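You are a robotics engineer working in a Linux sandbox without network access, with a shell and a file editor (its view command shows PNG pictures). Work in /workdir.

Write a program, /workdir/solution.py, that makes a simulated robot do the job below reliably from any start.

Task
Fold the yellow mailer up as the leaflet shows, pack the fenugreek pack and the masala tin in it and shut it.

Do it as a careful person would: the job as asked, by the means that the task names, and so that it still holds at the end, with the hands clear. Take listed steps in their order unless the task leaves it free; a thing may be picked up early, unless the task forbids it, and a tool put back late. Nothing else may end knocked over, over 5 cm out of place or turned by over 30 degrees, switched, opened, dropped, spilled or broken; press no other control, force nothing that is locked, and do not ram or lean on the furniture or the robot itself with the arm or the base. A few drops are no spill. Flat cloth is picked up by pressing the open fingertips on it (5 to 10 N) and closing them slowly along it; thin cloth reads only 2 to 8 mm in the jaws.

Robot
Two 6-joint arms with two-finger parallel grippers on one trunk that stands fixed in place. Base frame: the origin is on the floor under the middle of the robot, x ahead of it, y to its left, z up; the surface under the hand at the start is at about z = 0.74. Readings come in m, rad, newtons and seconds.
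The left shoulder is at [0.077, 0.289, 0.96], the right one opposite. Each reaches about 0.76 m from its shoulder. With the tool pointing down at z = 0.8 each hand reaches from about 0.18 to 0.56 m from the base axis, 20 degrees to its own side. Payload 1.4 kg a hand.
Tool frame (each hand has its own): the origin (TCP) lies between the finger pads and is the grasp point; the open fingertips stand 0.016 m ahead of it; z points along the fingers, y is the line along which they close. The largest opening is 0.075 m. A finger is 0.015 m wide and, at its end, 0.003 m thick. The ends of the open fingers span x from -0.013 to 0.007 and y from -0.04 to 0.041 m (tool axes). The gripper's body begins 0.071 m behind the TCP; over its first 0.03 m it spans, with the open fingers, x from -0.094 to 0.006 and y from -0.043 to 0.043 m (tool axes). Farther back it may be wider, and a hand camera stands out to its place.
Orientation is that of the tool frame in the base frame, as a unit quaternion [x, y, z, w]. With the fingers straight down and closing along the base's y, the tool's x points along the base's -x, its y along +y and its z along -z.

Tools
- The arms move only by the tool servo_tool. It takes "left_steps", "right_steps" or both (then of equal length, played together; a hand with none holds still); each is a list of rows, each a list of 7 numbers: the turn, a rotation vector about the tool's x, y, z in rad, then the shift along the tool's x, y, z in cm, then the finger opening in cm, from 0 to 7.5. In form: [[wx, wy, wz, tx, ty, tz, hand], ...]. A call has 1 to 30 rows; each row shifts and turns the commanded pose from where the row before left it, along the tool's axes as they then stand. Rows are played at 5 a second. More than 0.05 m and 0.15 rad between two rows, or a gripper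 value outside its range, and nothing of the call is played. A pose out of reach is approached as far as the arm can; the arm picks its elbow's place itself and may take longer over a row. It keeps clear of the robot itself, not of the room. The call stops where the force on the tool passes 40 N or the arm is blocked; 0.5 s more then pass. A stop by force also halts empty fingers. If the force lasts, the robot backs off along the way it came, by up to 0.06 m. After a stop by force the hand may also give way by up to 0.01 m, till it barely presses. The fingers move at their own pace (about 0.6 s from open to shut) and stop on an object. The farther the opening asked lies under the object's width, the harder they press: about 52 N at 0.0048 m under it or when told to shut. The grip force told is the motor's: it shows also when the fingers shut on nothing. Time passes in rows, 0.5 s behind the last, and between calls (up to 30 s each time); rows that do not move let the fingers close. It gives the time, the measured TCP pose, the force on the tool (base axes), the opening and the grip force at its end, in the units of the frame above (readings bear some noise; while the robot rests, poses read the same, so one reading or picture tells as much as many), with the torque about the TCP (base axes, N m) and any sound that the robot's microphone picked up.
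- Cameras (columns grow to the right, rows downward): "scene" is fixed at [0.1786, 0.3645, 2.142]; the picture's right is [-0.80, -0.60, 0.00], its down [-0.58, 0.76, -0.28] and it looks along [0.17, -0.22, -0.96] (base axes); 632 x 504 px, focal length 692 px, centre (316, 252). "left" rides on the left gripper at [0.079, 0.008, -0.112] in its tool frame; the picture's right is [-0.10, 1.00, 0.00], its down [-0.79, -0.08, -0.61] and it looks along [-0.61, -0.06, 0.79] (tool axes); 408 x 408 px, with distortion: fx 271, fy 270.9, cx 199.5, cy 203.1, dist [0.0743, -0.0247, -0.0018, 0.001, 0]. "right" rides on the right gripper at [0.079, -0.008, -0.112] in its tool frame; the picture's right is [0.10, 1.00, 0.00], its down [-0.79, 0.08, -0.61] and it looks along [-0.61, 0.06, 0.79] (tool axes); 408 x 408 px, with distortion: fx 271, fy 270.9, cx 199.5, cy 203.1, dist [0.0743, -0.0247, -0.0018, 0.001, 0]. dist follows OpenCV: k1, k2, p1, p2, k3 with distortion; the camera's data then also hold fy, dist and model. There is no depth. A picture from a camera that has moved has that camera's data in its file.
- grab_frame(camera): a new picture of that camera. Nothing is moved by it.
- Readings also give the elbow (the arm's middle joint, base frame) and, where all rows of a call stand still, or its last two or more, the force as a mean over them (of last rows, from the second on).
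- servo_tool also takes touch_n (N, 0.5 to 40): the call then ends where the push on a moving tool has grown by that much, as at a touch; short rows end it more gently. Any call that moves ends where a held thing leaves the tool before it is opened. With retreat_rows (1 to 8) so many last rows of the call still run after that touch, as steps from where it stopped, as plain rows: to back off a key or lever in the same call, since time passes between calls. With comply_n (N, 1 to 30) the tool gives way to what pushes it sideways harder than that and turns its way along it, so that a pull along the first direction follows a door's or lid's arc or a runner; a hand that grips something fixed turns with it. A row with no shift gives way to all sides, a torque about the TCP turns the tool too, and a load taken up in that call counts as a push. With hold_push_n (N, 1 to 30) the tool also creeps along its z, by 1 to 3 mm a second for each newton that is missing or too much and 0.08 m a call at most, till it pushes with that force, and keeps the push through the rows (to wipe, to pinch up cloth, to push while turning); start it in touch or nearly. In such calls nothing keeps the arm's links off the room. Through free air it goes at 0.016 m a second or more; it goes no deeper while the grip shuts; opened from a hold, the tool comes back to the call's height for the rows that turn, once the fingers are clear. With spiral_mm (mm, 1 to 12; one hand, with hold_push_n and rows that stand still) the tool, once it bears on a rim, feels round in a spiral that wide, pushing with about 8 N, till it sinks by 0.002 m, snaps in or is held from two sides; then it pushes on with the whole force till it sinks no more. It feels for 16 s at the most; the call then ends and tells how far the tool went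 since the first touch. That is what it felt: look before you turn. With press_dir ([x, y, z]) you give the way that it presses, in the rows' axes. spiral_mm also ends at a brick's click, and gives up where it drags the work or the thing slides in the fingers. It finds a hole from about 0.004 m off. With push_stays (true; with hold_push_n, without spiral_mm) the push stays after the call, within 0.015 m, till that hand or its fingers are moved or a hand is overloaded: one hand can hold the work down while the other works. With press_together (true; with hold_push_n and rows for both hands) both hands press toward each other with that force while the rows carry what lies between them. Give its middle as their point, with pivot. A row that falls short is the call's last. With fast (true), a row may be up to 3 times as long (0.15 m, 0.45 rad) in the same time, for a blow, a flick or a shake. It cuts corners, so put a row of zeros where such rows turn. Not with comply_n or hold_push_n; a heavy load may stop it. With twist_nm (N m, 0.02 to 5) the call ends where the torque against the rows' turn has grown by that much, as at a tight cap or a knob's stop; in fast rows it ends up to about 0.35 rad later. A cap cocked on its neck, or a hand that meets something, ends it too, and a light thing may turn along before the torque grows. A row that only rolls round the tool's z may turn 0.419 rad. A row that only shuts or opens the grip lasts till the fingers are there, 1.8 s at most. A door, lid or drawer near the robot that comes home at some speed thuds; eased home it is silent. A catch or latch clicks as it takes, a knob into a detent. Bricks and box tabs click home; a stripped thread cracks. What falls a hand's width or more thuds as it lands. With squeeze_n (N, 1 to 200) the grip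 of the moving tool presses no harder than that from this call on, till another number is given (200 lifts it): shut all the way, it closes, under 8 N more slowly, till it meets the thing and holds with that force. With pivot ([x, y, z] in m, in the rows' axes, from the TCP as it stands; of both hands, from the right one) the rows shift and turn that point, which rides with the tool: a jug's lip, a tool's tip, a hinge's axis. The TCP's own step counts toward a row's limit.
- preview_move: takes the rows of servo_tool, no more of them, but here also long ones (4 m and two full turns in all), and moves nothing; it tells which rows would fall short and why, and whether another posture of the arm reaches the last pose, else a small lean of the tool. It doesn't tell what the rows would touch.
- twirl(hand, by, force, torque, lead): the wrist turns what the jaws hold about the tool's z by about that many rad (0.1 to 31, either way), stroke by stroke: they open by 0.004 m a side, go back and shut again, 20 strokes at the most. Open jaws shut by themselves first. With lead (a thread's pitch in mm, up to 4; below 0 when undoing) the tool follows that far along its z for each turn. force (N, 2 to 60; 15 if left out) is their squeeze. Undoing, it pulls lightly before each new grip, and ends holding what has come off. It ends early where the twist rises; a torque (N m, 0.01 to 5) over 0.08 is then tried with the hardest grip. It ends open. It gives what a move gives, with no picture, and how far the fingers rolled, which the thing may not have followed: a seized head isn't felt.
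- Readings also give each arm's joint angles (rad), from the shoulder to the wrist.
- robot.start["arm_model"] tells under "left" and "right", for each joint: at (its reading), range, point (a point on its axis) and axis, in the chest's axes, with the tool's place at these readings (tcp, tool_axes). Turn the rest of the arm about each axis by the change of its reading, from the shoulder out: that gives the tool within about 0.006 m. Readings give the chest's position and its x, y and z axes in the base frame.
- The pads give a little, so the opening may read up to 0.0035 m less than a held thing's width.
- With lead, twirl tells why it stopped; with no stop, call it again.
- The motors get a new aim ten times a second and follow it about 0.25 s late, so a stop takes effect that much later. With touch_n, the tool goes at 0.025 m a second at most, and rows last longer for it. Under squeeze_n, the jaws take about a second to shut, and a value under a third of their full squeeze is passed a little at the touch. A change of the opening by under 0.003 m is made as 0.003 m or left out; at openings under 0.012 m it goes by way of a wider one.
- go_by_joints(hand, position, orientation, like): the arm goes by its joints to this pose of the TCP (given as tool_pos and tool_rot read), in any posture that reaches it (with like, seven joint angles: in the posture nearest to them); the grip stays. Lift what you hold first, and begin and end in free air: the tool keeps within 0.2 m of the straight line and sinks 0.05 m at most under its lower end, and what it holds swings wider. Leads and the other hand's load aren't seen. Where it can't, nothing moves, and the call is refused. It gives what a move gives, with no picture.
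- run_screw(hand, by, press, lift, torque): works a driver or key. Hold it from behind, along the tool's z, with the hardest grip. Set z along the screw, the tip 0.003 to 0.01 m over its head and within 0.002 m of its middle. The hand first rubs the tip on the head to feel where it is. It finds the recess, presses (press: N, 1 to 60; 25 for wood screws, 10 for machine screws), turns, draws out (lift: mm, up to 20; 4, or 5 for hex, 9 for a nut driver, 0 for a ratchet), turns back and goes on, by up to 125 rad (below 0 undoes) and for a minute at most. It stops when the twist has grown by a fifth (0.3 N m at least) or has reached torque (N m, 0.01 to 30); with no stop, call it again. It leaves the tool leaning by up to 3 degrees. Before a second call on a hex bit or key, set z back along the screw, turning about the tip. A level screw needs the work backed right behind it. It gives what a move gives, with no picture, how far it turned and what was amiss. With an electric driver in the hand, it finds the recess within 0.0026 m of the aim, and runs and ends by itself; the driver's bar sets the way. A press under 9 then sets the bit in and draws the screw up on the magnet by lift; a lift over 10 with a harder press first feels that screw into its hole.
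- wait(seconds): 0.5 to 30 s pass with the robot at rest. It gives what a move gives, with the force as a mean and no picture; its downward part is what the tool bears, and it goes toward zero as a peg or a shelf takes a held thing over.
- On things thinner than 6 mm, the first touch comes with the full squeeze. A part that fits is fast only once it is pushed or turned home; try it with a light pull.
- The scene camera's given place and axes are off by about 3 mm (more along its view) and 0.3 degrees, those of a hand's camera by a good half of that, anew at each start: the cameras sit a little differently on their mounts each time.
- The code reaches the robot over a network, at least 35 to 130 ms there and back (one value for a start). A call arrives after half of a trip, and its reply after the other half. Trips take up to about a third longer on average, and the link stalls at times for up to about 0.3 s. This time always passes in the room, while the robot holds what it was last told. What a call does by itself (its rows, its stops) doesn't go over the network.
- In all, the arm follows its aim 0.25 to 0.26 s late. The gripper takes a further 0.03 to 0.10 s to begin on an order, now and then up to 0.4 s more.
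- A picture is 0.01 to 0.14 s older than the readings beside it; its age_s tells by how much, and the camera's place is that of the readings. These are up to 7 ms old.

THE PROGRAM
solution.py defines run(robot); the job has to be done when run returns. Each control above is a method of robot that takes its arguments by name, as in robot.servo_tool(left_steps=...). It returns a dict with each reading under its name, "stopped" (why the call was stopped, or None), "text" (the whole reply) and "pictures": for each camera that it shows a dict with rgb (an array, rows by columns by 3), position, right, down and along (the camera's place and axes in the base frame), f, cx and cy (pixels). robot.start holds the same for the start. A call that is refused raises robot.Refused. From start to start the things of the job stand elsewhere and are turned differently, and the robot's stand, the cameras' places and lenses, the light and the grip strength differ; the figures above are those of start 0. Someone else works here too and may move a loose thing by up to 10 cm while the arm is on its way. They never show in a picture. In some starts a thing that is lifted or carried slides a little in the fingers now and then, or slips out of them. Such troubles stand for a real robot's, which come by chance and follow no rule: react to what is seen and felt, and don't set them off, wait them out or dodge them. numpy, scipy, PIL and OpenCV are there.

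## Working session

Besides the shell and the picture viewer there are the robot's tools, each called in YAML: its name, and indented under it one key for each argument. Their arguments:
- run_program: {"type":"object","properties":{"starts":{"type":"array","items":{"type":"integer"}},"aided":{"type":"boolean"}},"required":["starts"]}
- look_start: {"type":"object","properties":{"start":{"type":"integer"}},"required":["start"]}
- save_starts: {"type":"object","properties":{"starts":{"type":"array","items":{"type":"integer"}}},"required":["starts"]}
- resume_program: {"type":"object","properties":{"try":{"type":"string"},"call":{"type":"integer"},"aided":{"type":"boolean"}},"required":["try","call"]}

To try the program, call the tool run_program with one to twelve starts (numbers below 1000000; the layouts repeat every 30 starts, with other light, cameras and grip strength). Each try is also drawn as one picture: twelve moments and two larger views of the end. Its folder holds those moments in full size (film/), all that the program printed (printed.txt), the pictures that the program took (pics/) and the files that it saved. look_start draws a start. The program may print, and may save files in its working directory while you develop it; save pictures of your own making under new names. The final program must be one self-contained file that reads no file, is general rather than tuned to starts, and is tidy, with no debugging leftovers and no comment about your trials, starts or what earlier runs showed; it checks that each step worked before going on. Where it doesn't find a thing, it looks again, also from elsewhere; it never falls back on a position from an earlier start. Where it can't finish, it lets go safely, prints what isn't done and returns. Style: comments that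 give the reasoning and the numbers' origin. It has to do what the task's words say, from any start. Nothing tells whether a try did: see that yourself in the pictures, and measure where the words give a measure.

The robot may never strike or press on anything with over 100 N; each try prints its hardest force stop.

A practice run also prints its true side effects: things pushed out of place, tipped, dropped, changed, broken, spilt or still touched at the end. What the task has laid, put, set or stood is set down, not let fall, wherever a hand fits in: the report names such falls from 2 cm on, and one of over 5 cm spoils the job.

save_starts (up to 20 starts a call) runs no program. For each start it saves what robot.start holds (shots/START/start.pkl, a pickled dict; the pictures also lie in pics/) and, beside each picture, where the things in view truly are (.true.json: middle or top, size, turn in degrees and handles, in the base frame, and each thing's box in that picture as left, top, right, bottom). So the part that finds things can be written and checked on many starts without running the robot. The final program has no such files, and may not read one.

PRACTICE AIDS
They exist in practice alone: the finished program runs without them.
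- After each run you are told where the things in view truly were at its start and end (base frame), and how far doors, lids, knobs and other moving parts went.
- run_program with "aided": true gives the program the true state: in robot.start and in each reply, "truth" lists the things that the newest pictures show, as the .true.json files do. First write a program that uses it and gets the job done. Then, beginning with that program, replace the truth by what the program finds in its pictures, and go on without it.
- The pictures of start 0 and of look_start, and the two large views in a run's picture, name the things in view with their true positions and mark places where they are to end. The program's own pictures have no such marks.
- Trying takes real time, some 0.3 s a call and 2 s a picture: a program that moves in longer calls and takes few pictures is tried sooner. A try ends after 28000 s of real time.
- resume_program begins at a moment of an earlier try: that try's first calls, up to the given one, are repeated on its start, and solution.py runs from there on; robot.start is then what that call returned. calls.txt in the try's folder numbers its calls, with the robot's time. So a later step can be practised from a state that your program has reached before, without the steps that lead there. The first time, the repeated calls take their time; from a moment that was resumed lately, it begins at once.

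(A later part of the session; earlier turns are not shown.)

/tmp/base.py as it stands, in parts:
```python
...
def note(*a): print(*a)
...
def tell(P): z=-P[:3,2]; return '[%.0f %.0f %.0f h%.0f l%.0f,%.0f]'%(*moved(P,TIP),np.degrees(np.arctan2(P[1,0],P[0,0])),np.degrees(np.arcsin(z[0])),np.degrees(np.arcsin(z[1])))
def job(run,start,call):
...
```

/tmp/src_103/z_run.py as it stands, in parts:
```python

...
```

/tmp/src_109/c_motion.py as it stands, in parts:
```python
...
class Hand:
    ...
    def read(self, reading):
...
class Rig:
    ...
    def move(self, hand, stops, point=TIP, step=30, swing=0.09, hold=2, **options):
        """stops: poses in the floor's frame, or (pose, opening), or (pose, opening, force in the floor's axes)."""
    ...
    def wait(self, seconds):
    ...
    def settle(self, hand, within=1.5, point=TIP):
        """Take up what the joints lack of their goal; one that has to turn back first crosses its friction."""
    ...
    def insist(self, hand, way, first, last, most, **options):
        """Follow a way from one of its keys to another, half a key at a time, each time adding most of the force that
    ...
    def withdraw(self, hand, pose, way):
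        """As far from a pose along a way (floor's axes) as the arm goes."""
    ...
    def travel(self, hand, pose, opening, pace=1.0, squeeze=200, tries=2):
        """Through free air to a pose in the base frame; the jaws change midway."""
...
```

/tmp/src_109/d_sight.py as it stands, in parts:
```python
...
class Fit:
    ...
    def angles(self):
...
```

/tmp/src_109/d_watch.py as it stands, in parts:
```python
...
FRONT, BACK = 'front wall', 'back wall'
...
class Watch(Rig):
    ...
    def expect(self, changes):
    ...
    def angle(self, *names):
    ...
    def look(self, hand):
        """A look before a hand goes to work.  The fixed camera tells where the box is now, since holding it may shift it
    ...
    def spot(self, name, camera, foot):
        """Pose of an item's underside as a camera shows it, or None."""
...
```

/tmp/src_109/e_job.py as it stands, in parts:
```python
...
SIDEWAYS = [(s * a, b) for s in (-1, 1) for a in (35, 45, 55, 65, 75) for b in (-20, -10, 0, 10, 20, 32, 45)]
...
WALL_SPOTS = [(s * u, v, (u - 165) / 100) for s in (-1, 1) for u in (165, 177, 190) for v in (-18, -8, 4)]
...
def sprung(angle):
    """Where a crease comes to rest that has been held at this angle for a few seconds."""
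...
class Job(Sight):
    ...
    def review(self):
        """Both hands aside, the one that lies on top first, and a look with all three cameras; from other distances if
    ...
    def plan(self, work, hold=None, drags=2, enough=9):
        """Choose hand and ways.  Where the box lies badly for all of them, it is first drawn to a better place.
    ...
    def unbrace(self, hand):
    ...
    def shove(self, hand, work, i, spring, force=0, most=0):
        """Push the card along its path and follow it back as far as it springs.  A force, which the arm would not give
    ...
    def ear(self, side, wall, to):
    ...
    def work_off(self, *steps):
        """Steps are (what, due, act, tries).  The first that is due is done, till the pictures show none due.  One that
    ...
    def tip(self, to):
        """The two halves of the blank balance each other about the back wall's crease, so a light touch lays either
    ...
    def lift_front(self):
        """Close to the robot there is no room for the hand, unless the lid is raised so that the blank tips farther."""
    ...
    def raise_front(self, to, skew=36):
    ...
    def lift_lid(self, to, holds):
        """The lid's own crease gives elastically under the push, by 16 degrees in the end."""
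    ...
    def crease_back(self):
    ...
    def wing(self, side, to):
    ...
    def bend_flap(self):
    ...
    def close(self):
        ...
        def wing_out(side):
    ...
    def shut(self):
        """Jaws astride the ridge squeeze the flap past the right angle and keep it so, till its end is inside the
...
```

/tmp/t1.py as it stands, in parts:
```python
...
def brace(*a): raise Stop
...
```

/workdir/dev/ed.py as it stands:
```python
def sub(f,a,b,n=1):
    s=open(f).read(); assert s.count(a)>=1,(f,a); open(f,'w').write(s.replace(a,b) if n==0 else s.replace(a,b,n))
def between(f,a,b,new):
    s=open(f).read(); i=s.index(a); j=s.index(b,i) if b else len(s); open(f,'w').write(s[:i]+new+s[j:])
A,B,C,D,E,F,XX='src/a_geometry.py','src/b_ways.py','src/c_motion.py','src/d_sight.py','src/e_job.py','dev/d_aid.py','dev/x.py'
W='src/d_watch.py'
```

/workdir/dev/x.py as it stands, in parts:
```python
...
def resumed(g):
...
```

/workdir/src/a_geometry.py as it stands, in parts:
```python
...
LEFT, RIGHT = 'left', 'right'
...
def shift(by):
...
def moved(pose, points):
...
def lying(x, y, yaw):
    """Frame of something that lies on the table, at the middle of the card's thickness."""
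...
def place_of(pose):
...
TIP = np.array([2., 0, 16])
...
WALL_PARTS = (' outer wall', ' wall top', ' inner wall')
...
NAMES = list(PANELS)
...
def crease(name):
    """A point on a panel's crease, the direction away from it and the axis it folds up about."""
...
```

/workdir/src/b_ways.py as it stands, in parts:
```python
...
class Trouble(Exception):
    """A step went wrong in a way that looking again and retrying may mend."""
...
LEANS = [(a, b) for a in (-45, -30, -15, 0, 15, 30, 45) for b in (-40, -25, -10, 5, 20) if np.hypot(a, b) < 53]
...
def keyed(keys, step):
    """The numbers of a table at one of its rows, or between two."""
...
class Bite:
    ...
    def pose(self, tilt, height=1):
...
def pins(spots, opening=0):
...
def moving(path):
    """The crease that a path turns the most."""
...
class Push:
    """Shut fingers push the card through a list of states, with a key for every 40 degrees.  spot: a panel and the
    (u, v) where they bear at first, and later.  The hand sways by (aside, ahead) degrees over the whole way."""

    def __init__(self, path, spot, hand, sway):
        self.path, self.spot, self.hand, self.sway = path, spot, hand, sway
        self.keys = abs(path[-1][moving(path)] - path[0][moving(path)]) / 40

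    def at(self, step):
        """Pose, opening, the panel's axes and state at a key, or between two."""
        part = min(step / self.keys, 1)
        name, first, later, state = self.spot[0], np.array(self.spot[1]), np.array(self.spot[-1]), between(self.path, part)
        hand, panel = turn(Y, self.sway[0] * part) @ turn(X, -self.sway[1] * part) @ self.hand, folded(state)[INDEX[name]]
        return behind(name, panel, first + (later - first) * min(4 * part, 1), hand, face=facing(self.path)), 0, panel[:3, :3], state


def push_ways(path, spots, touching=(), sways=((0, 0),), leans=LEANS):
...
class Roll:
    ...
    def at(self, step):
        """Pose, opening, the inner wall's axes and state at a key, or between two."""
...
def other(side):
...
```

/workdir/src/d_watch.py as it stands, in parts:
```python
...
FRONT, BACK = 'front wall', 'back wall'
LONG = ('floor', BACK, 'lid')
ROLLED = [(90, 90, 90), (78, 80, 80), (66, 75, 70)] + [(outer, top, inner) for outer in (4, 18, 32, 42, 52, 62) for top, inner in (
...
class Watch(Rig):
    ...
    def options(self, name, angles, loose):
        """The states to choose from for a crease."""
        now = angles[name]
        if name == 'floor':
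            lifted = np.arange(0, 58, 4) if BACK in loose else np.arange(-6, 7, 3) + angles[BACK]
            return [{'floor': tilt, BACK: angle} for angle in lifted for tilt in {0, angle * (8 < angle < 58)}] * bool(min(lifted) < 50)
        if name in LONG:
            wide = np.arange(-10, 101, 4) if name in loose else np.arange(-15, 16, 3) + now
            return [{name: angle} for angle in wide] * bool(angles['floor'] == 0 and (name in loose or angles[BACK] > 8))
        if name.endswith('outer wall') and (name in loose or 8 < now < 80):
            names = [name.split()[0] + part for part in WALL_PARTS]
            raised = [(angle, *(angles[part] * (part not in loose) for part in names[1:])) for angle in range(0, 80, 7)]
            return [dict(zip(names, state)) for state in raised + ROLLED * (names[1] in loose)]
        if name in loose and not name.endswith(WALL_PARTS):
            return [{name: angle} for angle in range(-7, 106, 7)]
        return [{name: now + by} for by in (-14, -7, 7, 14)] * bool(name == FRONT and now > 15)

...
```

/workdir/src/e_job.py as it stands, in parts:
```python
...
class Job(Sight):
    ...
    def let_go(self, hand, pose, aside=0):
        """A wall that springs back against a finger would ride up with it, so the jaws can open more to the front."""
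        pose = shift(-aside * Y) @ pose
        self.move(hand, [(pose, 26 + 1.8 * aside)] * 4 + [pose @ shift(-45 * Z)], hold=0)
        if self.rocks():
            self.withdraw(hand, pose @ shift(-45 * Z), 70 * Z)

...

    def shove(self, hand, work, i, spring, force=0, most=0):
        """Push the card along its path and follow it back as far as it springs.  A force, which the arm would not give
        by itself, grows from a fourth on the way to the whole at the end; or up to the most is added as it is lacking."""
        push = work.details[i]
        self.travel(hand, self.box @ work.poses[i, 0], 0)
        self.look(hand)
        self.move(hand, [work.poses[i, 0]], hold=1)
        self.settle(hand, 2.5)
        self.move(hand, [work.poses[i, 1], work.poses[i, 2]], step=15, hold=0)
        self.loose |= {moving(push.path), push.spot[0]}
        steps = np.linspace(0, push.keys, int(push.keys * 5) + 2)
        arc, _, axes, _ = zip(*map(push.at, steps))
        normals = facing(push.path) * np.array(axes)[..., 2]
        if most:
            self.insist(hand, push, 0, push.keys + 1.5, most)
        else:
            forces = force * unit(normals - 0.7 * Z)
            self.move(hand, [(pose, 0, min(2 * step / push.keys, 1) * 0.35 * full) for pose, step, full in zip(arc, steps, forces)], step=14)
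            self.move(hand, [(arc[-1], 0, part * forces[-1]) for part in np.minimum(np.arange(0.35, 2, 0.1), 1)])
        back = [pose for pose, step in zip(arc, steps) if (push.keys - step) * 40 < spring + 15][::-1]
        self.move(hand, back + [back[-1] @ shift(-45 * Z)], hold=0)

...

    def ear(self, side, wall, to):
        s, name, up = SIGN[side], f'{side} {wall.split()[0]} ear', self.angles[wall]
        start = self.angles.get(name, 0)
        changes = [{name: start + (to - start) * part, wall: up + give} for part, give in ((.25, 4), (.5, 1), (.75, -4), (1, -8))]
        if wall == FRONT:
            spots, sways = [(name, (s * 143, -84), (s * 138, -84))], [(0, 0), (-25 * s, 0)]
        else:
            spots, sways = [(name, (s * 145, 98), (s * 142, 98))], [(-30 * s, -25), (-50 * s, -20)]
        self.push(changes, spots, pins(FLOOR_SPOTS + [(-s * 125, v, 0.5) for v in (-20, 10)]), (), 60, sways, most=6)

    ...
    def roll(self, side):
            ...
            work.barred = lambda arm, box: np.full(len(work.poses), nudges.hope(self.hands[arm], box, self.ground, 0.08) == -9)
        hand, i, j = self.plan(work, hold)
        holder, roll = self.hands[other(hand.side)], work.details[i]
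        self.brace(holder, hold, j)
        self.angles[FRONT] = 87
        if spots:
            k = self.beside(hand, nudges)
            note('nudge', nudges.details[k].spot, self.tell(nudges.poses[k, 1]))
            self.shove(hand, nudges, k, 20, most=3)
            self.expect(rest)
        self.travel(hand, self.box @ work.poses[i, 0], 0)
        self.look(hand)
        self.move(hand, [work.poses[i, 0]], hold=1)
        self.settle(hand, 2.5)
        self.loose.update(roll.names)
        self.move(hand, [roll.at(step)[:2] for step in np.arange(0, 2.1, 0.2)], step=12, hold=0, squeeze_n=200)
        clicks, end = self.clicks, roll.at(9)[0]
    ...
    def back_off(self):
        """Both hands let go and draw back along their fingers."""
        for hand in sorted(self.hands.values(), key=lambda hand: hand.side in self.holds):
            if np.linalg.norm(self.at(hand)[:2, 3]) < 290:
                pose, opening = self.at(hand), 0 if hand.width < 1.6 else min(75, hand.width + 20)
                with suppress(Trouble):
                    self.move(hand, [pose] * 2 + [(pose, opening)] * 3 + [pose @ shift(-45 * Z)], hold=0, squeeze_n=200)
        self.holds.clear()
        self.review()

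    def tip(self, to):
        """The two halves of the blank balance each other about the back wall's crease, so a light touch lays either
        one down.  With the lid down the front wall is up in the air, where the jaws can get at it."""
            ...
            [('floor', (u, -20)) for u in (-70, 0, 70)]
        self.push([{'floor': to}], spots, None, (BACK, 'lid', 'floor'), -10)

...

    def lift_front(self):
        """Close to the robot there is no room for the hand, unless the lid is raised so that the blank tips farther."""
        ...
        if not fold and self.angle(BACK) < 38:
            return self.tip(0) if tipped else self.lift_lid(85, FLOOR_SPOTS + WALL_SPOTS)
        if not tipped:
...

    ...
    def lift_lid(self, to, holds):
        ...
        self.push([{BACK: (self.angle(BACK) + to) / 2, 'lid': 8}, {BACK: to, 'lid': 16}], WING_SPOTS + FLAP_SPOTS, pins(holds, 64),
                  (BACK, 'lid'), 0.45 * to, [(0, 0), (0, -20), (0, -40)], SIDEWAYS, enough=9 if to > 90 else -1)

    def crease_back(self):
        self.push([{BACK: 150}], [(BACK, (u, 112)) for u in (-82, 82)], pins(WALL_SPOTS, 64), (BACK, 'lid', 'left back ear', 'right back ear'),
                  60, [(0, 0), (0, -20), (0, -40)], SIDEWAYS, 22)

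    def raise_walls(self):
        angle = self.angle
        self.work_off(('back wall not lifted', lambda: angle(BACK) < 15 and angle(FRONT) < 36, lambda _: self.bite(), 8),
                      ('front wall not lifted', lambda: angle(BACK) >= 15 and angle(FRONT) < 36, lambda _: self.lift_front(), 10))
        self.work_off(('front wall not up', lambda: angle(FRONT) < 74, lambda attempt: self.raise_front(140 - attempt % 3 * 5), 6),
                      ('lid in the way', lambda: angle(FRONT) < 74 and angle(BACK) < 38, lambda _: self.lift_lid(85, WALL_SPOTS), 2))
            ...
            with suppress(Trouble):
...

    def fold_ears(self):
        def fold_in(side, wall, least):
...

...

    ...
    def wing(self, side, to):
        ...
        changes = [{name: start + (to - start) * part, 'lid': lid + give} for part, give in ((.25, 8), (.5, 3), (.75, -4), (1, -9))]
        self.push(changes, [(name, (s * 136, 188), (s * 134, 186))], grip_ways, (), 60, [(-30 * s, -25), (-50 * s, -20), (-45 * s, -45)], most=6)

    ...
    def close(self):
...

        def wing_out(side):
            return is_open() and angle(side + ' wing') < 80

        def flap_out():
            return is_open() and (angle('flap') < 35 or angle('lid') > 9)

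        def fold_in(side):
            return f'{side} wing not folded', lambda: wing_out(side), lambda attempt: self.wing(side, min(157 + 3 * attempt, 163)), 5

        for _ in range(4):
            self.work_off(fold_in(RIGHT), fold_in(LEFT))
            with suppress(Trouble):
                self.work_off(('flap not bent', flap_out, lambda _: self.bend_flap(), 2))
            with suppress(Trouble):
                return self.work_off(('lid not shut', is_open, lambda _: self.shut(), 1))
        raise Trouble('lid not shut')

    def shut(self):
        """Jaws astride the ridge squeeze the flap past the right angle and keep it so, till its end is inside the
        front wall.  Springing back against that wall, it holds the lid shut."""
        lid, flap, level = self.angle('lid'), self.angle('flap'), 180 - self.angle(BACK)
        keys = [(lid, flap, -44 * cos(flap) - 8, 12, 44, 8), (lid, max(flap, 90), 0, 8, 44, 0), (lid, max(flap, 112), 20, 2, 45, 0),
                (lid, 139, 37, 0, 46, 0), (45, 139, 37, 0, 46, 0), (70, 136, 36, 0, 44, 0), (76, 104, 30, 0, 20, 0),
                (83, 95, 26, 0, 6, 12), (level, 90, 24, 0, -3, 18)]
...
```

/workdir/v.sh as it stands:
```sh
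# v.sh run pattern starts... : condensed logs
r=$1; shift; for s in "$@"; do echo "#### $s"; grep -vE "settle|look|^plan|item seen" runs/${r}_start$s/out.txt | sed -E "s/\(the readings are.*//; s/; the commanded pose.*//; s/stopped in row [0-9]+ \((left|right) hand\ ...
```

```bash
cd /workdir; cat > /tmp/e1.py <<'E'
exec(open('dev/ed.py').read())
sub(B,'''    """Shut fingers push the card through a list of states, with a key for every 40 degrees.  spot: a panel and the
    (u, v) where they bear at first, and later.  The hand sways by (aside, ahead) degrees over the whole way."""''',
'''    """Shut fingers push the card through a list of states, with a key for every 40 degrees.  spot: a panel and the
    (u, v) where they bear at first, and after each fourth of the way if they slide on.  The hand sways by (aside,
    ahead) degrees over the whole way."""''')
sub(B,'''        name, first, later, state = self.spot[0], np.array(self.spot[1]), np.array(self.spot[-1]), between(self.path, part)
''','''        (name, *spots), state = self.spot, between(self.path, part)
''')
sub(B,"first + (later - first) * min(4 * part, 1), hand","keyed(spots, 4 * part), hand")
between(E,"    def shove(self","    def ear(self",'''    def shove(self, hand, work, i, spring, most, linger=0):
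        """Push the card along its path, adding up to the most force as it is lacking, and follow it back as far as it
        springs."""
        push = work.details[i]
        self.travel(hand, self.box @ work.poses[i, 0], 0)
        self.look(hand)
        self.move(hand, [work.poses[i, 0]], hold=1)
        self.settle(hand, 2.5)
        self.move(hand, [work.poses[i, 1], work.poses[i, 2]], step=15, hold=0)
        self.loose |= {moving(push.path), push.spot[0]}
        self.insist(hand, push, 0, push.keys + 1.5, most)
        self.wait(linger)
        back = [push.at(step)[0] for step in np.linspace(push.keys, 0, int(push.keys * 5) + 2) if (push.keys - step) * 40 < spring + 15]
        self.move(hand, back + [back[-1] @ shift(-45 * Z)], hold=0)

    def push(self, changes, spots, holds, touching=(), spring=65, sways=((0, 0),), leans=LEANS, most=6, linger=0, enough=9):
        path = [{**self.angles, **({'floor': 0} if holds else {}), **change} for change in [{}] + changes]
        work, hold = push_ways(path, spots, touching, sways, leans), holds and holds([self.angles] + path if self.angle('floor') else path)
        hand, i, j = self.plan(work, hold, enough=enough)
        holder = self.hands[other(hand.side)]
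        if hold:
            self.brace(holder, hold, j)
        self.shove(hand, work, i, spring, most, linger)
        name, to = next(iter(changes[-1].items()))
        self.expect({name: to if name == 'floor' else max(sprung(to), self.angles[name])})
        if hold:
            self.unbrace(holder)
        self.review()

''')
sub(E,", (), 60, sways, most=6)",", (), 60, sways)")
sub(E,"(-45 * s, -45)], most=6)","(-45 * s, -45)])")
sub(E,"self.shove(hand, nudges, k, 20, most=3)","self.shove(hand, nudges, k, 20, 3)")
sub(E,"None, (BACK, 'lid', 'floor'), -10)","None, (BACK, 'lid', 'floor'), -10, most=1)")
sub(E,"SIDEWAYS, enough=9 if to > 90 else -1)","SIDEWAYS, 2, enough=9 if to > 90 else -1)")
between(E,"    def crease_back(self","    def raise_walls",'''    def crease_back(self):
        """The fingertip slides down the lid as that goes over, so that it ends pressing straight down above the floor
        and close to the crease.  This neither turns the blank nor bends the lid's own crease."""
        start = self.angle(BACK)
        changes = [{BACK: start + (151 - start) * part, 'lid': give} for part, give in ((.25, 6), (.5, 10), (.75, 10), (1, 5))]
        spots = [('lid', *((u, v) for v in (236, 236, 205, 170, 142))) for u in (-60, 0, 60)]
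        self.push(changes, spots, pins(WALL_SPOTS, 64), (BACK, 'lid', 'flap'), 55, [(0, 0), (0, -20), (0, -40)], LEANS + SIDEWAYS[::2], 12)

''')
between(E,"        self.work_off(('front wall not up'","    def fold_ears",'''        for least, to in ((74, 140), (62, 125)):
            with suppress(Trouble):
                self.work_off(('front wall not up', lambda: angle(FRONT) < least, lambda attempt: self.raise_front(to - attempt % 3 * 5), 4),
                              ('lid in the way', lambda: angle(FRONT) < least and angle(BACK) < 38, lambda _: self.lift_lid(85, WALL_SPOTS), 2))
        self.work_off(('lid not lifted', lambda: angle(BACK) < 64, lambda _: self.lift_lid(136, WALL_SPOTS), 7))
        for least, tries in ((83, 2), (80, 3)):
            with suppress(Trouble):
                self.work_off(('back wall not up', lambda: angle(BACK) < least, lambda _: self.crease_back(), tries))

''')
sub(E,"lambda _: self.lift_front(), 10)","self.lift_front, 10)")
sub(E,"def lift_front(self):","def lift_front(self, attempt):")
sub(E,"return self.tip(0) if tipped else","return self.tip(0) if tipped and attempt % 3 == 0 else")
sub(E,'''        pose = shift(-aside * Y) @ pose
        self.move(hand, [(pose, 26 + 1.8 * aside)] * 4 + [pose @ shift(-45 * Z)], hold=0)
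''','''        held, pose = pose, shift(-aside * Y) @ pose
        self.move(hand, [held] * 3 + [(pose, 26 + 1.8 * aside)] * 4 + [pose @ shift(-45 * Z)], hold=0)
''')
sub(E,'''        """Both hands let go and draw back along their fingers."""''','''        """Both hands let go and draw back along their fingers, till these are above the walls."""''')
sub(E,'''                    self.move(hand, [pose] * 2 + [(pose, opening)] * 3 + [pose @ shift(-45 * Z)], hold=0, squeeze_n=200)
''','''                    self.move(hand, [pose] * 2 + [(pose, opening)] * 3, hold=0, squeeze_n=200)
                    self.withdraw(hand, pose, -pose[:3, 2] * np.clip(1.4 * (85 - moved(pose, TIP)[2]), 45, 110))
''')
sub(E,"(lid, 139, 37, 0, 46, 0), (45, 139, 37, 0, 46, 0), (70, 136, 36, 0, 44, 0)","(lid, 128, 30, 0, 46, 0), (max(lid, 45), 128, 30, 0, 46, 0), (70, 126, 30, 0, 44, 0)")
sub(E,"(lid, max(flap, 112), 20, 2, 45, 0)","(lid, max(flap, 108), 16, 2, 45, 0)")
between(E,"        def wing_out(side)","    def shut(self",'''        def wing_out(side):
            return angle('lid') < 35 and angle(side + ' wing') < 80

        def flap_out():
            return angle('lid') < 35 and (angle('flap') < 35 or angle('lid') > 9)

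        def fold_in(side):
            return f'{side} wing not folded', lambda: wing_out(side), lambda attempt: self.wing(side, min(157 + 3 * attempt, 163)), 5

        for _ in range(5):
            self.work_off(fold_in(RIGHT), fold_in(LEFT))
            with suppress(Trouble):
                self.work_off(('flap not bent', flap_out, lambda _: self.bend_flap(), 2))
            with suppress(Trouble):
                return self.work_off(('lid not shut', is_open, lambda _: self.press_lid() if angle('lid') > 66 else self.shut(), 1))
        raise Trouble('lid not shut')

    def press_lid(self):
        """A lid that stands ajar with its flap inside is held down till its crease has settled."""
        spots = [('lid', (u, 228)) for u in (-40, 0, 40)]
        self.push([{'lid': 184 - self.angle(BACK), 'flap': 90}], spots, None, NAMES, 10, most=12, linger=45)

''')
sub(W,'''        if name in loose and not name.endswith(WALL_PARTS):
            return [{name: angle} for angle in range(-7, 106, 7)]
''','''        if name in LID_PARTS and angles['lid'] > 60:
            return []
        if (name in loose or name in LID_PARTS and now > 20) and not name.endswith(WALL_PARTS):
            return [{name: angle} for angle in range(-7, 99 if name.endswith('wing') else 106, 7)]
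''')
sub(W,"LONG = ('floor', BACK, 'lid')","LONG, LID_PARTS = ('floor', BACK, 'lid'), ('flap', 'left wing', 'right wing')")
E
python3 /tmp/e1.py; cat dev/x.py; cat dd.sh; grep -n "def back" -A8 dev/*.py | head -30; G='^zzz' H=50 W=120 sh v.sh 109 85 | tail -n 32; ls runs/109_start85/st | sort -n | tr '\n' ' ' | cut -c1-500
```

```text
exec(open('/workdir/dev/x_main.py').read())
def back(g,run):
    for d in glob.glob('/workdir/runs/%03d_start*'%run):
        for c,l in enumerate(open(d+'/calls.txt').read().split('\n'),1):
            if len(l.split())>1 and abs(float(l.split()[1])-g.robot.start['t'])<.12 and os.path.exists(d+'/st/%d.pkl'%c):
                hs=pickle.load(open(d+'/st/%d.pkl'%c,'rb'))[1]
                if all(abs(hs[h]['q']-g.hands[h].q).max()<.01 for h in SIDES): g.load(run,c,d.split('start')[1]); return int(d.split('start')[1]),c
def resumed(g):
    note(back(g,103)); g.verbose=True; g.loud=True; self=g; hand=g.hands[LEFT]; most=62; g.fine=0
    bite=min([Bite(along, camera, lean) for along in (-118, 118) for camera in (1, -1) for lean in (12, 18, 25, 33)],key=lambda b:np.linalg.norm(moved(g.box@b.pose(62),HULL)-moved(hand.placed(hand.goal)[0],HULL)))
    self.wait(6)
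    self.move(hand, [(bite.pose(most), hand.width + 5, -6 * Z)], hold=4)
    self.move(hand, [(bite.pose(most), Bite.SPAN - 10, -6 * Z)], hold=3, squeeze_n=10)
    self.expect({BACK: sprung(most)})
    self.unhook(hand, bite)
    self.review()
cd /workdir; cat src/a_*.py src/b_*.py src/c_*.py src/d_*.py dev/d_aid.py src/e_*.py dev/z_run.py dev/x.py > solution.py
export OMP_NUM_THREADS=1 OPENBLAS_NUM_THREADS=1
echo "$@" | tr ' ' '\n' | xargs -P2 -I{} sh -c 'python3 dev/dry.py {} > /tmp/dry_{}.txt 2>&1'
for s in "$@"; do echo "#$s $(python3 dev/brief.py /tmp/dry_$s.txt)"; done
dev/x.py:2:def back(g,run):
dev/x.py-3-    for d in glob.glob('/workdir/runs/%03d_start*'%run):
dev/x.py-4-        for c,l in enumerate(open(d+'/calls.txt').read().split('\n'),1):
dev/x.py-5-            if len(l.split())>1 and abs(float(l.split()[1])-g.robot.start['t'])<.12 and os.path.exists(d+'/st/%d.pkl'%c):
dev/x.py-6-                hs=pickle.load(open(d+'/st/%d.pkl'%c,'rb'))[1]
dev/x.py-7-                if all(abs(hs[h]['q']-g.hands[h].q).max()<.01 for h in SIDES): g.load(run,c,d.split('start')[1]); return int(d.split('start')[1]),c
dev/x.py-8-def resumed(g):
dev/x.py-9-    note(back(g,103)); g.verbose=True; g.loud=True; self=g; hand=g.hands[LEFT]; most=62; g.fine=0
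dev/x.py-10-    bite=min([Bite(along, camera, lean) for along in (-118, 118) for camera in (1, -1) for lean in (12, 18, 25, 33)],key=lambda b:np.linalg.norm(moved(g.box@b.pose(62),HULL)-moved(hand.placed(hand.goal)[0],HULL)))
57 == t=106 [ 417.3  278.8 -104.8] q87 tilt25 
-- front wall not up 0
-- raise_front 140
drag [ 417.3  278.8 -104.8] [ 400.  240. -115.]
63 l -57 -41 95 F -1 -4 0 w2 tilt26 FW=79 BW=27
65 l -37 -31 132 F -0 -0 -1 w44 B(-5 5 1) tilt27 B=27 FW=57
71 == t=132 [ 406.5  243.2 -114.2] q87 tilt27 
77 r 43 -58 50 F -1 -1 3 w3 B(29 14 0) tilt3 B=0 FW=82 ROW=0 BW=29 LOW=2
78 r 23 -24 23 F 7 -2 10 w3 B(10 14 -2) FW=139 RFE=-5 LFE=-5 LOW=0
79 wait B(10 14 -2) RFE=-8 LFE=-8
80 r 21 -61 45 F -3 -0 5 w3 B(9 10 -1) FW=88 RFE=-1 LFE=-1
81 r 50 -75 70 F -4 1 -0 w44 B(9 10 -1) FW=81
86 == t=166 [ 412.4  231.6 -114.9] q80  
-- lid not lifted 0
-- lift_lid 136
drag [ 412.4  231.6 -114.9] [ 400.  200. -135.]
100 == t=217 [ 406.1  201.2 -134.2] q79  
111 r 97 -61 98 F -1 2 2 w0 B(-4 -13 -3) RLW=4 L=6
113 r 124 153 157 F -0 -2 -1 w0 B(-4 -13 -3) BW=74 RLW=2 L=1
119 == t=286 [ 398.   212.8 -138.2] q92  
-- back wall not up 0
129 r 119 24 5 F 9 8 15 w0 B(-3 -18 -5) BW=87 RBE=19
131 r 111 106 60 F -3 0 -2 w0 B(-3 -20 -6) BW=74 RBE=8
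137 == t=324 [ 385.8  231.7 -144.4] q90  !RBE~-0/8
-- back wall not up 1
146 r 110 29 4 F 7 7 10 w0 B(-4 -17 -5) BW=83 RBE=20
148 r 96 114 73 F -4 0 -0 w0 B(-3 -19 -5) BW=74 RBE=9
154 == t=361 [ 377.3  250.8 -150.2] q90  !RBE~-0/9
-- back wall not up 0
drag [ 377.3  250.8 -150.2] [ 380.  200. -125.]
162 l 100 1 41 F -3 1 0 w3 B(29 47 25) BW=69
167 == t=387 [ 375.4  196.3 -124.9] q94  
ground.pkl 2.pkl 3.pkl 5.pkl 6.pkl 9.pkl 10.pkl 12.pkl 13.pkl 16.pkl 17.pkl 18.pkl 19.pkl 20.pkl 21.pkl 22.pkl 23.pkl 24.pkl 25.pkl 26.pkl 29.pkl 30.pkl 31.pkl 32.pkl 33.pkl 34.pkl 35.pkl 36.pkl 37.pkl 38.pkl 41.pkl 42.pkl 44.pkl 45.pkl 47.pkl 48.pkl 49.pkl 50.pkl 51.pkl 52.pkl 53.pkl 54.pkl 57.pkl 58.pkl 59.pkl 61.pkl 62.pkl 63.pkl 64.pkl 65.pkl 66.pkl 67.pkl 68.pkl 71.pkl 72.pkl 73.pkl 75.pkl 76.pkl 77.pkl 78.pkl 79.pkl 80.pkl 81.pkl 82.pkl 83.pkl 86.pkl 87.pkl 88.pkl 90.pkl 91.pkl 93.pkl 94.p
```

```bash
cd /workdir; cat > /tmp/w4.py <<'E'
exec(open('/tmp/base.py').read())
import re
class Stop(Exception): pass
def brace(g,hand,ways,i,press=None): pass
def shove(g,hand,work,i,*a): print('    ',hand.side,work.details[i].spot[1],work.details[i].sway,tell(work.poses[i,2]),tell(work.poses[i,-1])); raise Stop
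def drag(g,goal,*a): print('     drag',place_of(g.box),goal); g.box=lying(*goal)
Job.brace=brace; Job.shove=shove; Job.drag=drag; Job.make_way=lambda *a:0
for s in map(int,sys.argv[1:]):
    t=open('/workdir/runs/109_start%d/out.txt'%s).read().split('-- back wall not up')[0]; c=int(re.findall(r'^(\d+) ==',t,re.M)[-1])
    g=job(109,s,c); g.used=[]; print(s,c,place_of(g.box),round(g.angle(BACK))); t=time.time()
    try: g.crease_back()
    except Stop: pass
    except Trouble as e: print(e)
    print('     %.0f s'%(time.time()-t))
E
export OMP_NUM_THREADS=1 OPENBLAS_NUM_THREADS=1; (python3 /tmp/w4.py 84 85 87 88 > /tmp/o1.txt 2>&1 &  python3 /tmp/w4.py 90 91 92 104 108 > /tmp/o2.txt 2>&1; wait); cat /tmp/o1.txt /tmp/o2.txt
```

```text
84 115 [ 420.7  200.5 -125.5] 76
plan 0.98 right room 11 [-177 -18 2 h30 l-27,-15] [60 124 165 h-84 l34,10]
     right (60, 236) (0, 0) [60 109 168 h-84 l34,10] [60 -8 42 h-84 l34,10]
     4 s
85 119 [ 398.   212.8 -138.2] 75
plan 0.78 right room 15 [-190 -8 2 h60 l-15,-27] [60 128 163 h-26 l29,32]
     right (60, 236) (0, 0) [60 112 167 h-26 l29,32] [60 -8 42 h-26 l29,32]
     4 s
87 148 [ 404.6  203.9 -114.6] 74
plan 1.02 right room 12 [-177 -18 2 h15 l-31,-8] [60 128 163 h-111 l34,10]
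     right (60, 236) (0, 0) [60 112 167 h-111 l34,10] [60 -8 41 h-111 l34,10]
     4 s
88 128 [ 419.8  199.5 -114.2] 74
plan 0.93 right room 11 [-177 -18 2 h30 l-27,-15] [60 128 163 h-111 l34,10]
     right (60, 236) (0, -20) [60 113 167 h-111 l34,10] [60 -8 42 h-109 l34,-6]
     4 s
90 77 [ 360.7  165.9 -125.1] 77
plan 1.08 right room 12 [-177 -18 2 h15 l-31,-8] [60 121 166 h-54 l28,20]
     right (60, 236) (0, 0) [60 105 169 h-54 l28,20] [60 -8 41 h-54 l28,20]
     4 s
91 128 [ 397.3  319.3 -125.5] 75
plan 0.69 right room 12 [-190 -8 2 h60 l-15,-27] [60 123 165 h-76 l42,20]
     right (60, 236) (0, 0) [60 107 169 h-76 l42,20] [60 -8 42 h-76 l42,20]
     4 s
92 166 [ 349.5  297.1 -131.9] 77
plan 1.05 right room 12 [-177 -8 2 h45 l-22,-22] [60 122 165 h-80 l28,20]
     right (60, 236) (0, 0) [60 107 169 h-80 l28,20] [60 -8 41 h-80 l28,20]
     4 s
104 99 [ 374.7  279.  -134.3] 77
plan 0.78 right room 12 [-190 -8 2 h60 l-15,-27] [60 123 165 h-54 l28,20]
     right (60, 236) (0, 0) [60 107 169 h-54 l28,20] [60 -8 41 h-54 l28,20]
     4 s
108 130 [ 368.7  234.1 -124.8] 77
plan 1.14 right room 13 [-177 -18 2 h30 l-27,-15] [60 122 165 h-80 l28,20]
     right (60, 236) (0, 0) [60 107 169 h-80 l28,20] [60 -8 41 h-80 l28,20]
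     4 s
```

```bash
cd /workdir; python3 - <<'E'
s=open('dev/x.py').read(); s=s[:s.index('def resumed')]+'''def resumed(g):
    k=back(g,109); note(k); g.verbose=True; g.loud=True
    if k[1]<300: g.crease_back()
    elif k==(108,839): g.press_lid()
    else: g.close()
'''
open('dev/x.py','w').write(s)
E
sh dv.sh
```

```text
(no output)
```

resume_program:
  try: "109_start85"
  call: 119
  aided: true

```text
start 85: the program ran to its end; ended at 329 s after 23 calls; force stops 0; side effects: none; picture: runs/110_start85/film.png
truly, at the start (base frame, m): yellow mailer middle [0.353, 0.094, 0.741], turned -93.0 degrees; fenugreek pack middle [0.315, -0.278, 0.758], turned 42.0 degrees; yellow mailer inside top [0.357, 0.094, 0.743], turned -93.0 degrees; masala tin middle [0.378, -0.348, 0.758], turned 42.0 degrees; yellow mailer front wall middle [0.261, 0.099, 0.741], turned to 0.0 degrees (shut 90.0, open 0.0); yellow mailer right front ear middle [0.255, -0.028, 0.741], turned to -0.0 degrees (shut 90.0, open 0.0); yellow mailer right outer wall middle [0.346, -0.041, 0.741], turned to 0.0 degrees (shut 90.0, open 0.0); yellow mailer right wall top middle [0.344, -0.075, 0.741], turned to 0.0 degrees (shut 90.0, open 0.0); yellow mailer right inner wall middle [0.342, -0.11, 0.741], turned to 0.0 degrees (shut 90.0, open 0.0); yellow mailer back wall middle [0.446, 0.089, 0.741], turned to -0.0 degrees (shut 90.0, open 0.0); yellow mailer right back ear middle [0.438, -0.038, 0.741], turned to 0.0 degrees (shut 90.0, open 0.0); yellow mailer left front ear middle [0.269, 0.227, 0.741], turned to -0.0 degrees (shut 90.0, open 0.0); yellow mailer left outer wall middle [0.361, 0.229, 0.741], turned to 0.0 degrees (shut 90.0, open 0.0);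 bamboo board middle [0.347, -0.313, 0.744], turned 42.0 degrees; yellow mailer left wall top middle [0.363, 0.264, 0.741], turned to 0.0 degrees (shut 90.0, open 0.0); yellow mailer left back ear middle [0.452, 0.216, 0.741], turned to 0.0 degrees (shut 90.0, open 0.0)
truly, at the end (base frame, m): yellow mailer middle [0.392, 0.219, 0.741], turned -139.0 degrees; fenugreek pack middle [0.315, -0.278, 0.758], turned 42.0 degrees; yellow mailer inside top [0.394, 0.216, 0.743], turned -139.0 degrees; masala tin middle [0.378, -0.348, 0.758], turned 42.0 degrees; yellow mailer front wall middle [0.348, 0.269, 0.772], turned to 80.6 degrees (shut 90.0, open 0.0); yellow mailer right lid wing middle [0.354, 0.085, 0.864], turned to 1.4 degrees (shut 90.0, open 0.0); yellow mailer tuck flap middle [0.449, 0.153, 0.951], turned to 0.1 degrees (shut 90.0, open 0.0); yellow mailer left front ear middle [0.444, 0.353, 0.771], turned to -1.1 degrees (shut 90.0, open 0.0); yellow mailer lid middle [0.442, 0.16, 0.863], turned to 1.4 degrees (shut 90.0, open 0.0); yellow mailer right front ear middle [0.252, 0.186, 0.771], turned to -1.1 degrees (shut 90.0, open 0.0); yellow mailer right back ear middle [0.339, 0.085, 0.771], turned to -2.2 degrees (shut 90.0, open 0.0); yellow mailer left outer wall middle [0.494, 0.307, 0.742], turned to 0.0 degrees (shut 90.0, open 0.0); yellow mailer left lid wing middle [0.529, 0.236, 0.864], turned to 0.0 degrees (shut 90.0, open 0.0); yellow mailer left wall top middle [0.52, 0.33, 0.742], turned to -0.1 degrees (shut 90.0, open 0.0); yellow mailer back wall middle [0.435, 0.169, 0.773], turned to 82.1 degrees (shut 90.0, open 0.0); yellow mailer left inner wall middle [0.546, 0.352, 0.741], turned to 0.0 degrees (shut 90.0, open 0.0)
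truly, parts that move: yellow mailer front wall turns from 90 (shut) to 0 (open) degrees: 0 at the start, 0 to 140.2 on the way, 80.6 at the end; yellow mailer right front ear turns from 90 (shut) to 0 (open) degrees: -0 at the start, -8.3 to -0 on the way, -1.1 at the end; yellow mailer right outer wall turns from 90 (shut) to 0 (open) degrees: 0 at the start, -1.3 to 1.9 on the way, -0 at the end; yellow mailer right wall top turns from 90 (shut) to 0 (open) degrees: 0 at the start, 0 to 1.4 on the way, 0.9 at the end; yellow mailer right inner wall turns from 90 (shut) to 0 (open) degrees: 0 at the start, 0 to 0 on the way, 0 at the end; yellow mailer back wall turns from 90 (shut) to 0 (open) degrees: -0 at the start, -0 to 143.3 on the way, 82.1 at the end; yellow mailer right back ear turns from 90 (shut) to 0 (open) degrees: 0 at the start, -15 to 0.3 on the way, -2.2 at the end; yellow mailer left front ear turns from 90 (shut) to 0 (open) degrees: -0 at the start, -8.3 to 0.3 on the way, -1.1 at the end
```

```bash
cd /workdir; cat runs/110_start85/out.txt | cut -c1-140
```

```text
(85, 119)
plan 0.78 right room 15 [-190 -8 2 h60 l-15,-27] [60 128 163 h-26 l29,32]
121 l -187 -5 5 F 2 -0 2 w65 FW=81 BW=74
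122 l -186 -7 -0 F 4 -4 19 w65 
126 r 83 149 194 F -3 1 1 w0 
128 r 64 110 161 F -5 2 0 w0 
129 r 62 44 165 F -6 0 1 w0 BW=96
130 r 58 -6 132 F -0 0 3 w0 BW=116 L=3
131 r 56 -14 78 F -0 1 2 w0 BW=134
132 r 54 -15 63 F 1 1 6 w0 BW=138 RBE=-4 LBE=-4 L=11
133 r 53 -13 58 F -0 0 7 w0 BW=140 RBE=-8 LBE=-8
134 r 53 -11 54 F 1 0 7 w0 BW=142 RBE=-12 LBE=-12
135 r 53 -10 51 F -1 -1 8 w0 RBE=-15 LBE=-15
136 r 79 110 204 F -3 1 1 w0 BW=82 RBE=-2 LBE=-2 L=1
137 l -186 -5 14 F -4 0 -3 w65 
142 == t=328 [ 397.4  213.6 -138.8] q90  
```

```bash
cd /workdir; python3 - <<'E'
exec(open('dev/ed.py').read())
sub(E,"(151 - start) * part, 'lid': give} for part, give in ((.25, 6), (.5, 10), (.75, 10), (1, 5))]","(153 - start) * part, 'lid': give} for part, give in ((.25, 4), (.5, 6), (.75, 9), (1, 9))]")
sub(E,"LEANS + SIDEWAYS[::2], 12)","LEANS + SIDEWAYS[::2], 12, 4)")
E
sh dv.sh
```

```text
(no output)
```

resume_program:
  try: "109_start108"
  call: 839
  aided: true

```text
start 108: the program ran to its end; ended at 1708 s after 17 calls; force stops 0; side effects: none; picture: runs/111_start108/film.png
truly, at the start (base frame, m): yellow mailer middle [0.435, 0.179, 0.741], turned -81.0 degrees; fenugreek pack middle [0.36, -0.187, 0.758], turned 117.0 degrees; yellow mailer inside top [0.439, 0.18, 0.743], turned -81.0 degrees; masala tin middle [0.444, -0.145, 0.758], turned 117.0 degrees; yellow mailer front wall middle [0.344, 0.164, 0.741], turned to 0.0 degrees (shut 90.0, open 0.0); yellow mailer left front ear middle [0.324, 0.29, 0.741], turned to -0.0 degrees (shut 90.0, open 0.0); yellow mailer left outer wall middle [0.413, 0.312, 0.741], turned to 0.0 degrees (shut 90.0, open 0.0); yellow mailer left wall top middle [0.408, 0.347, 0.741], turned to 0.0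 degrees (shut 90.0, open 0.0); yellow mailer right front ear middle [0.365, 0.038, 0.741], turned to -0.0 degrees (shut 90.0, open 0.0); yellow mailer left inner wall middle [0.402, 0.38, 0.741], turned to 0.0 degrees (shut 90.0, open 0.0); yellow mailer back wall middle [0.527, 0.194, 0.741], turned to -0.0 degrees (shut 90.0, open 0.0); yellow mailer left back ear middle [0.505, 0.319, 0.741], turned to 0.0 degrees (shut 90.0, open 0.0); yellow mailer right outer wall middle [0.457, 0.046, 0.741], turned to 0.0 degrees (shut 90.0, open 0.0); yellow mailer right wall top middle [0.463, 0.011, 0.741], turned to 0.0 degrees (shut 90.0, open 0.0); yellow mailer right back ear middle [0.546, 0.068, 0.741], turned to 0.0 degrees (shut 90.0, open 0.0); yellow mailer right inner wall middle [0.468, -0.023, 0.741], turned to 0.0 degrees (shut 90.0, open 0.0)
truly, at the end (base frame, m): yellow mailer lid middle [0.426, 0.329, 0.802], turned to 91.2 degrees (shut 90.0, open 0.0); yellow mailer front wall middle [0.383, 0.374, 0.773], turned to 89.4 degrees (shut 90.0, open 0.0); yellow mailer left wall top middle [0.498, 0.4, 0.805], turned to 85.3 degrees (shut 90.0, open 0.0); yellow mailer tuck flap middle [0.385, 0.372, 0.772], turned to 88.4 degrees (shut 90.0, open 0.0); yellow mailer right wall top middle [0.354, 0.26, 0.804], turned to 94.6 degrees (shut 90.0, open 0.0); yellow mailer left lid wing middle [0.492, 0.394, 0.779], turned to 89.1 degrees (shut 90.0, open 0.0); yellow mailer left inner wall middle [0.495, 0.397, 0.774], turned to 94.0 degrees (shut 90.0, open 0.0); yellow mailer left outer wall middle [0.5, 0.402, 0.773], turned to 89.6 degrees (shut 90.0, open 0.0); yellow mailer right lid wing middle [0.36, 0.265, 0.779], turned to 89.0 degrees (shut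 90.0, open 0.0); yellow mailer right inner wall middle [0.356, 0.263, 0.773], turned to 84.8 degrees (shut 90.0, open 0.0); yellow mailer back wall middle [0.468, 0.286, 0.773], turned to 91.0 degrees (shut 90.0, open 0.0); yellow mailer right outer wall middle [0.351, 0.258, 0.773], turned to 89.6 degrees (shut 90.0, open 0.0); bamboo board middle [0.403, -0.17, 0.744], turned 116.0 degrees; mailer leaflet middle [0.863, 0.145, 0.873], turned -81.0 degrees
truly, parts that move: yellow mailer front wall turns from 90 (shut) to 0 (open) degrees: 0 at the start, 0 to 140 on the way, 89.4 at the end; yellow mailer left front ear turns from 90 (shut) to 0 (open) degrees: -0 at the start, -7.9 to 142.9 on the way, 89.5 at the end; yellow mailer left outer wall turns from 90 (shut) to 0 (open) degrees: 0 at the start, -0.5 to 90.4 on the way, 89.6 at the end; yellow mailer left wall top turns from 90 (shut) to 0 (open) degrees: 0 at the start, -0.1 to 97 on the way, 85.3 at the end; yellow mailer right front ear turns from 90 (shut) to 0 (open) degrees: -0 at the start, -7.9 to 139 on the way, 89.5 at the end; yellow mailer left inner wall turns from 90 (shut) to 0 (open) degrees: 0 at the start, -0.2 to 110.5 on the way, 94 at the end; yellow mailer back wall turns from 90 (shut) to 0 (open) degrees: -0 at the start, -0 to 143.4 on the way, 91 at the end; yellow mailer left back ear turns from 90 (shut) to 0 (open) degrees: 0 at the start, -15.9 to 145.5 on the way, 89.6 at the end
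```

resume_program:
  try: "109_start108"
  call: 806
  aided: true

```text
start 108: the program ran to its end; ended at 1649 s after 37 calls; force stops 0; side effects: none; picture: runs/112_start108/film.png
truly, at the start (base frame, m): yellow mailer middle [0.435, 0.179, 0.741], turned -81.0 degrees; fenugreek pack middle [0.36, -0.187, 0.758], turned 117.0 degrees; yellow mailer inside top [0.439, 0.18, 0.743], turned -81.0 degrees; masala tin middle [0.444, -0.145, 0.758], turned 117.0 degrees; yellow mailer front wall middle [0.344, 0.164, 0.741], turned to 0.0 degrees (shut 90.0, open 0.0); yellow mailer left front ear middle [0.324, 0.29, 0.741], turned to -0.0 degrees (shut 90.0, open 0.0); yellow mailer left outer wall middle [0.413, 0.312, 0.741], turned to 0.0 degrees (shut 90.0, open 0.0); yellow mailer left wall top middle [0.408, 0.347, 0.741], turned to 0.0 degrees (shut 90.0, open 0.0); yellow mailer right front ear middle [0.365, 0.038, 0.741], turned to -0.0 degrees (shut 90.0, open 0.0); yellow mailer left inner wall middle [0.402, 0.38, 0.741], turned to 0.0 degrees (shut 90.0, open 0.0); yellow mailer back wall middle [0.527, 0.194, 0.741], turned to -0.0 degrees (shut 90.0, open 0.0); yellow mailer left back ear middle [0.505, 0.319, 0.741], turned to 0.0 degrees (shut 90.0, open 0.0); yellow mailer right outer wall middle [0.457, 0.046, 0.741], turned to 0.0 degrees (shut 90.0, open 0.0); yellow mailer right wall top middle [0.463, 0.011, 0.741], turned to 0.0 degrees (shut 90.0, open 0.0); yellow mailer right back ear middle [0.546, 0.068, 0.741], turned to 0.0 degrees (shut 90.0, open 0.0); yellow mailer right inner wall middle [0.468, -0.023, 0.741], turned to 0.0 degrees (shut 90.0, open 0.0)
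truly, at the end (base frame, m): yellow mailer lid middle [0.426, 0.328, 0.802], turned to 91.0 degrees (shut 90.0, open 0.0); yellow mailer left wall top middle [0.498, 0.397, 0.805], turned to 85.4 degrees (shut 90.0, open 0.0); yellow mailer front wall middle [0.383, 0.373, 0.773], turned to 89.2 degrees (shut 90.0, open 0.0); yellow mailer tuck flap middle [0.385, 0.37, 0.772], turned to 88.6 degrees (shut 90.0, open 0.0); yellow mailer left lid wing middle [0.493, 0.392, 0.779], turned to 89.1 degrees (shut 90.0, open 0.0); yellow mailer left inner wall middle [0.496, 0.395, 0.774], turned to 94.0 degrees (shut 90.0, open 0.0); yellow mailer right wall top middle [0.354, 0.258, 0.804], turned to 94.7 degrees (shut 90.0, open 0.0); yellow mailer left outer wall middle [0.501, 0.4, 0.773], turned to 89.6 degrees (shut 90.0, open 0.0); yellow mailer right lid wing middle [0.359, 0.264, 0.779], turned to 89.0 degrees (shut 90.0, open 0.0); yellow mailer back wall middle [0.468, 0.284, 0.773], turned to 91.2 degrees (shut 90.0, open 0.0); yellow mailer right inner wall middle [0.356, 0.261, 0.773], turned to 84.7 degrees (shut 90.0, open 0.0); bamboo board middle [0.403, -0.17, 0.744], turned 116.0 degrees; yellow mailer right outer wall middle [0.351, 0.256, 0.773], turned to 89.6 degrees (shut 90.0, open 0.0); mailer leaflet middle [0.863, 0.145, 0.873], turned -81.0 degrees
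truly, parts that move: yellow mailer front wall turns from 90 (shut) to 0 (open) degrees: 0 at the start, 0 to 140 on the way, 89.2 at the end; yellow mailer left front ear turns from 90 (shut) to 0 (open) degrees: -0 at the start, -7.9 to 142.9 on the way, 89.5 at the end; yellow mailer left outer wall turns from 90 (shut) to 0 (open) degrees: 0 at the start, -0.5 to 90.4 on the way, 89.6 at the end; yellow mailer left wall top turns from 90 (shut) to 0 (open) degrees: 0 at the start, -0.1 to 97 on the way, 85.4 at the end; yellow mailer right front ear turns from 90 (shut) to 0 (open) degrees: -0 at the start, -7.9 to 139 on the way, 89.5 at the end; yellow mailer left inner wall turns from 90 (shut) to 0 (open) degrees: 0 at the start, -0.2 to 110.5 on the way, 94 at the end; yellow mailer back wall turns from 90 (shut) to 0 (open) degrees: -0 at the start, -0 to 143.4 on the way, 91.2 at the end; yellow mailer left back ear turns from 90 (shut) to 0 (open) degrees: 0 at the start, -15.9 to 145.5 on the way, 89.5 at the end
```

```bash
cd /workdir; cat runs/111_start108/out.txt runs/112_start108/out.txt | cut -c1-140
```

```text
(108, 839)
plan 2.00 left room 15 [0 -39 98 h-30 l-0,5]
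843 l 1 -36 141 F -2 1 -0 w0 FW=90 LFE=90 LOW=90 LWT=85 RFE=90 LIW=94 BW=91 LBE=90 ROW=90 RWT=95 RBE=90 RIW=85 LLW=89 L=79 TF=99 RLW=89
845 l 4 -43 82 F 1 1 2 w0 
846 l 3 -45 61 F 0 0 3 w0 L=91 TF=89
847 l 3 -44 61 F 2 1 4 w0 
848 l 4 -45 59 F 1 1 5 w0 
849 l 3 -45 59 F 5 1 5 w0 
852 l -4 -32 126 F -1 -1 -0 w0 
856 == t=1708 [ 421.4  328.5 -135.5] q93  !TF~97/88 !LLW~71/89 !RLW~103/89 f m
(108, 806)
-- lid not shut 0
plan 1.47 left room 16 [0 58 216 h-1 l20,2]
811 l 4 58 213 F 1 1 1 w42 FW=90 LFE=90 LOW=90 LWT=85 RFE=90 LIW=94 BW=90 LBE=90 ROW=90 RWT=95 RBE=90 RIW=85 LLW=88 TF=52 RLW=89
815 settle [[-4,0,3],[-1,3,3],[2,-2,-1],[2,-1,-2],[1,0,0]]
816 l -1 47 202 F -2 3 3 w52 L=2 TF=61
817 l 0 44 188 F -3 2 4 w52 TF=81
818 l 1 45 180 F 0 -2 5 w52 TF=90
819 l 1 43 168 F 2 -2 5 w46 TF=106
820 l 1 47 164 F -0 -0 6 w43 TF=117
821 l 1 48 156 F 2 -2 4 w38 TF=129
822 l 4 6 141 F -1 3 3 w38 B(3 -11 -1) BW=91 L=16 TF=134
823 l 3 -24 106 F 0 -0 4 w38 B(3 -11 -1) L=45 TF=136
824 l 3 -33 88 F -1 -0 5 w38 B(3 -11 -1) L=58
825 l 4 -36 74 F 1 -1 7 w37 B(3 -9 -1) L=68
826 l -3 -38 80 F 0 0 -1 w36 B(-2 -8 -2) TF=126
827 !! ['stopped in row 2 (left hand): the held thing left the tool; the commanded pose is now the measured one']
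829 l -4 -38 81 F 0 -0 2 w33 B(-2 -6 -2)
830 l -5 -40 76 F 2 -1 2 w37 B(-6 -3 -2) L=76 TF=109
831 l -6 -44 72 F 2 -1 2 w40 B(-6 -3 -2) L=81 TF=97
832 l -5 -44 70 F 1 -1 2 w40 B(-6 -3 -2) L=83 TF=96
833 l -5 -46 68 F 2 -2 3 w44 B(-6 -3 -2) L=86 TF=93
834 l 2 -51 61 F -3 1 7 w44 B(-1 -6 -2) L=91 TF=89
835 l 4 -51 59 F -2 1 11 w43 B(-1 -6 -2)
836 l 6 -52 57 F -3 -0 18 w43 B(-1 -6 -2)
838 l 0 -56 79 F 1 -0 -3 w43 B(-1 -6 -2)
839 l 1 -57 176 F -0 0 -1 w43 B(-1 -6 -2)
843 == t=1649 [ 422.1  326.4 -135.8] q93   f m
```

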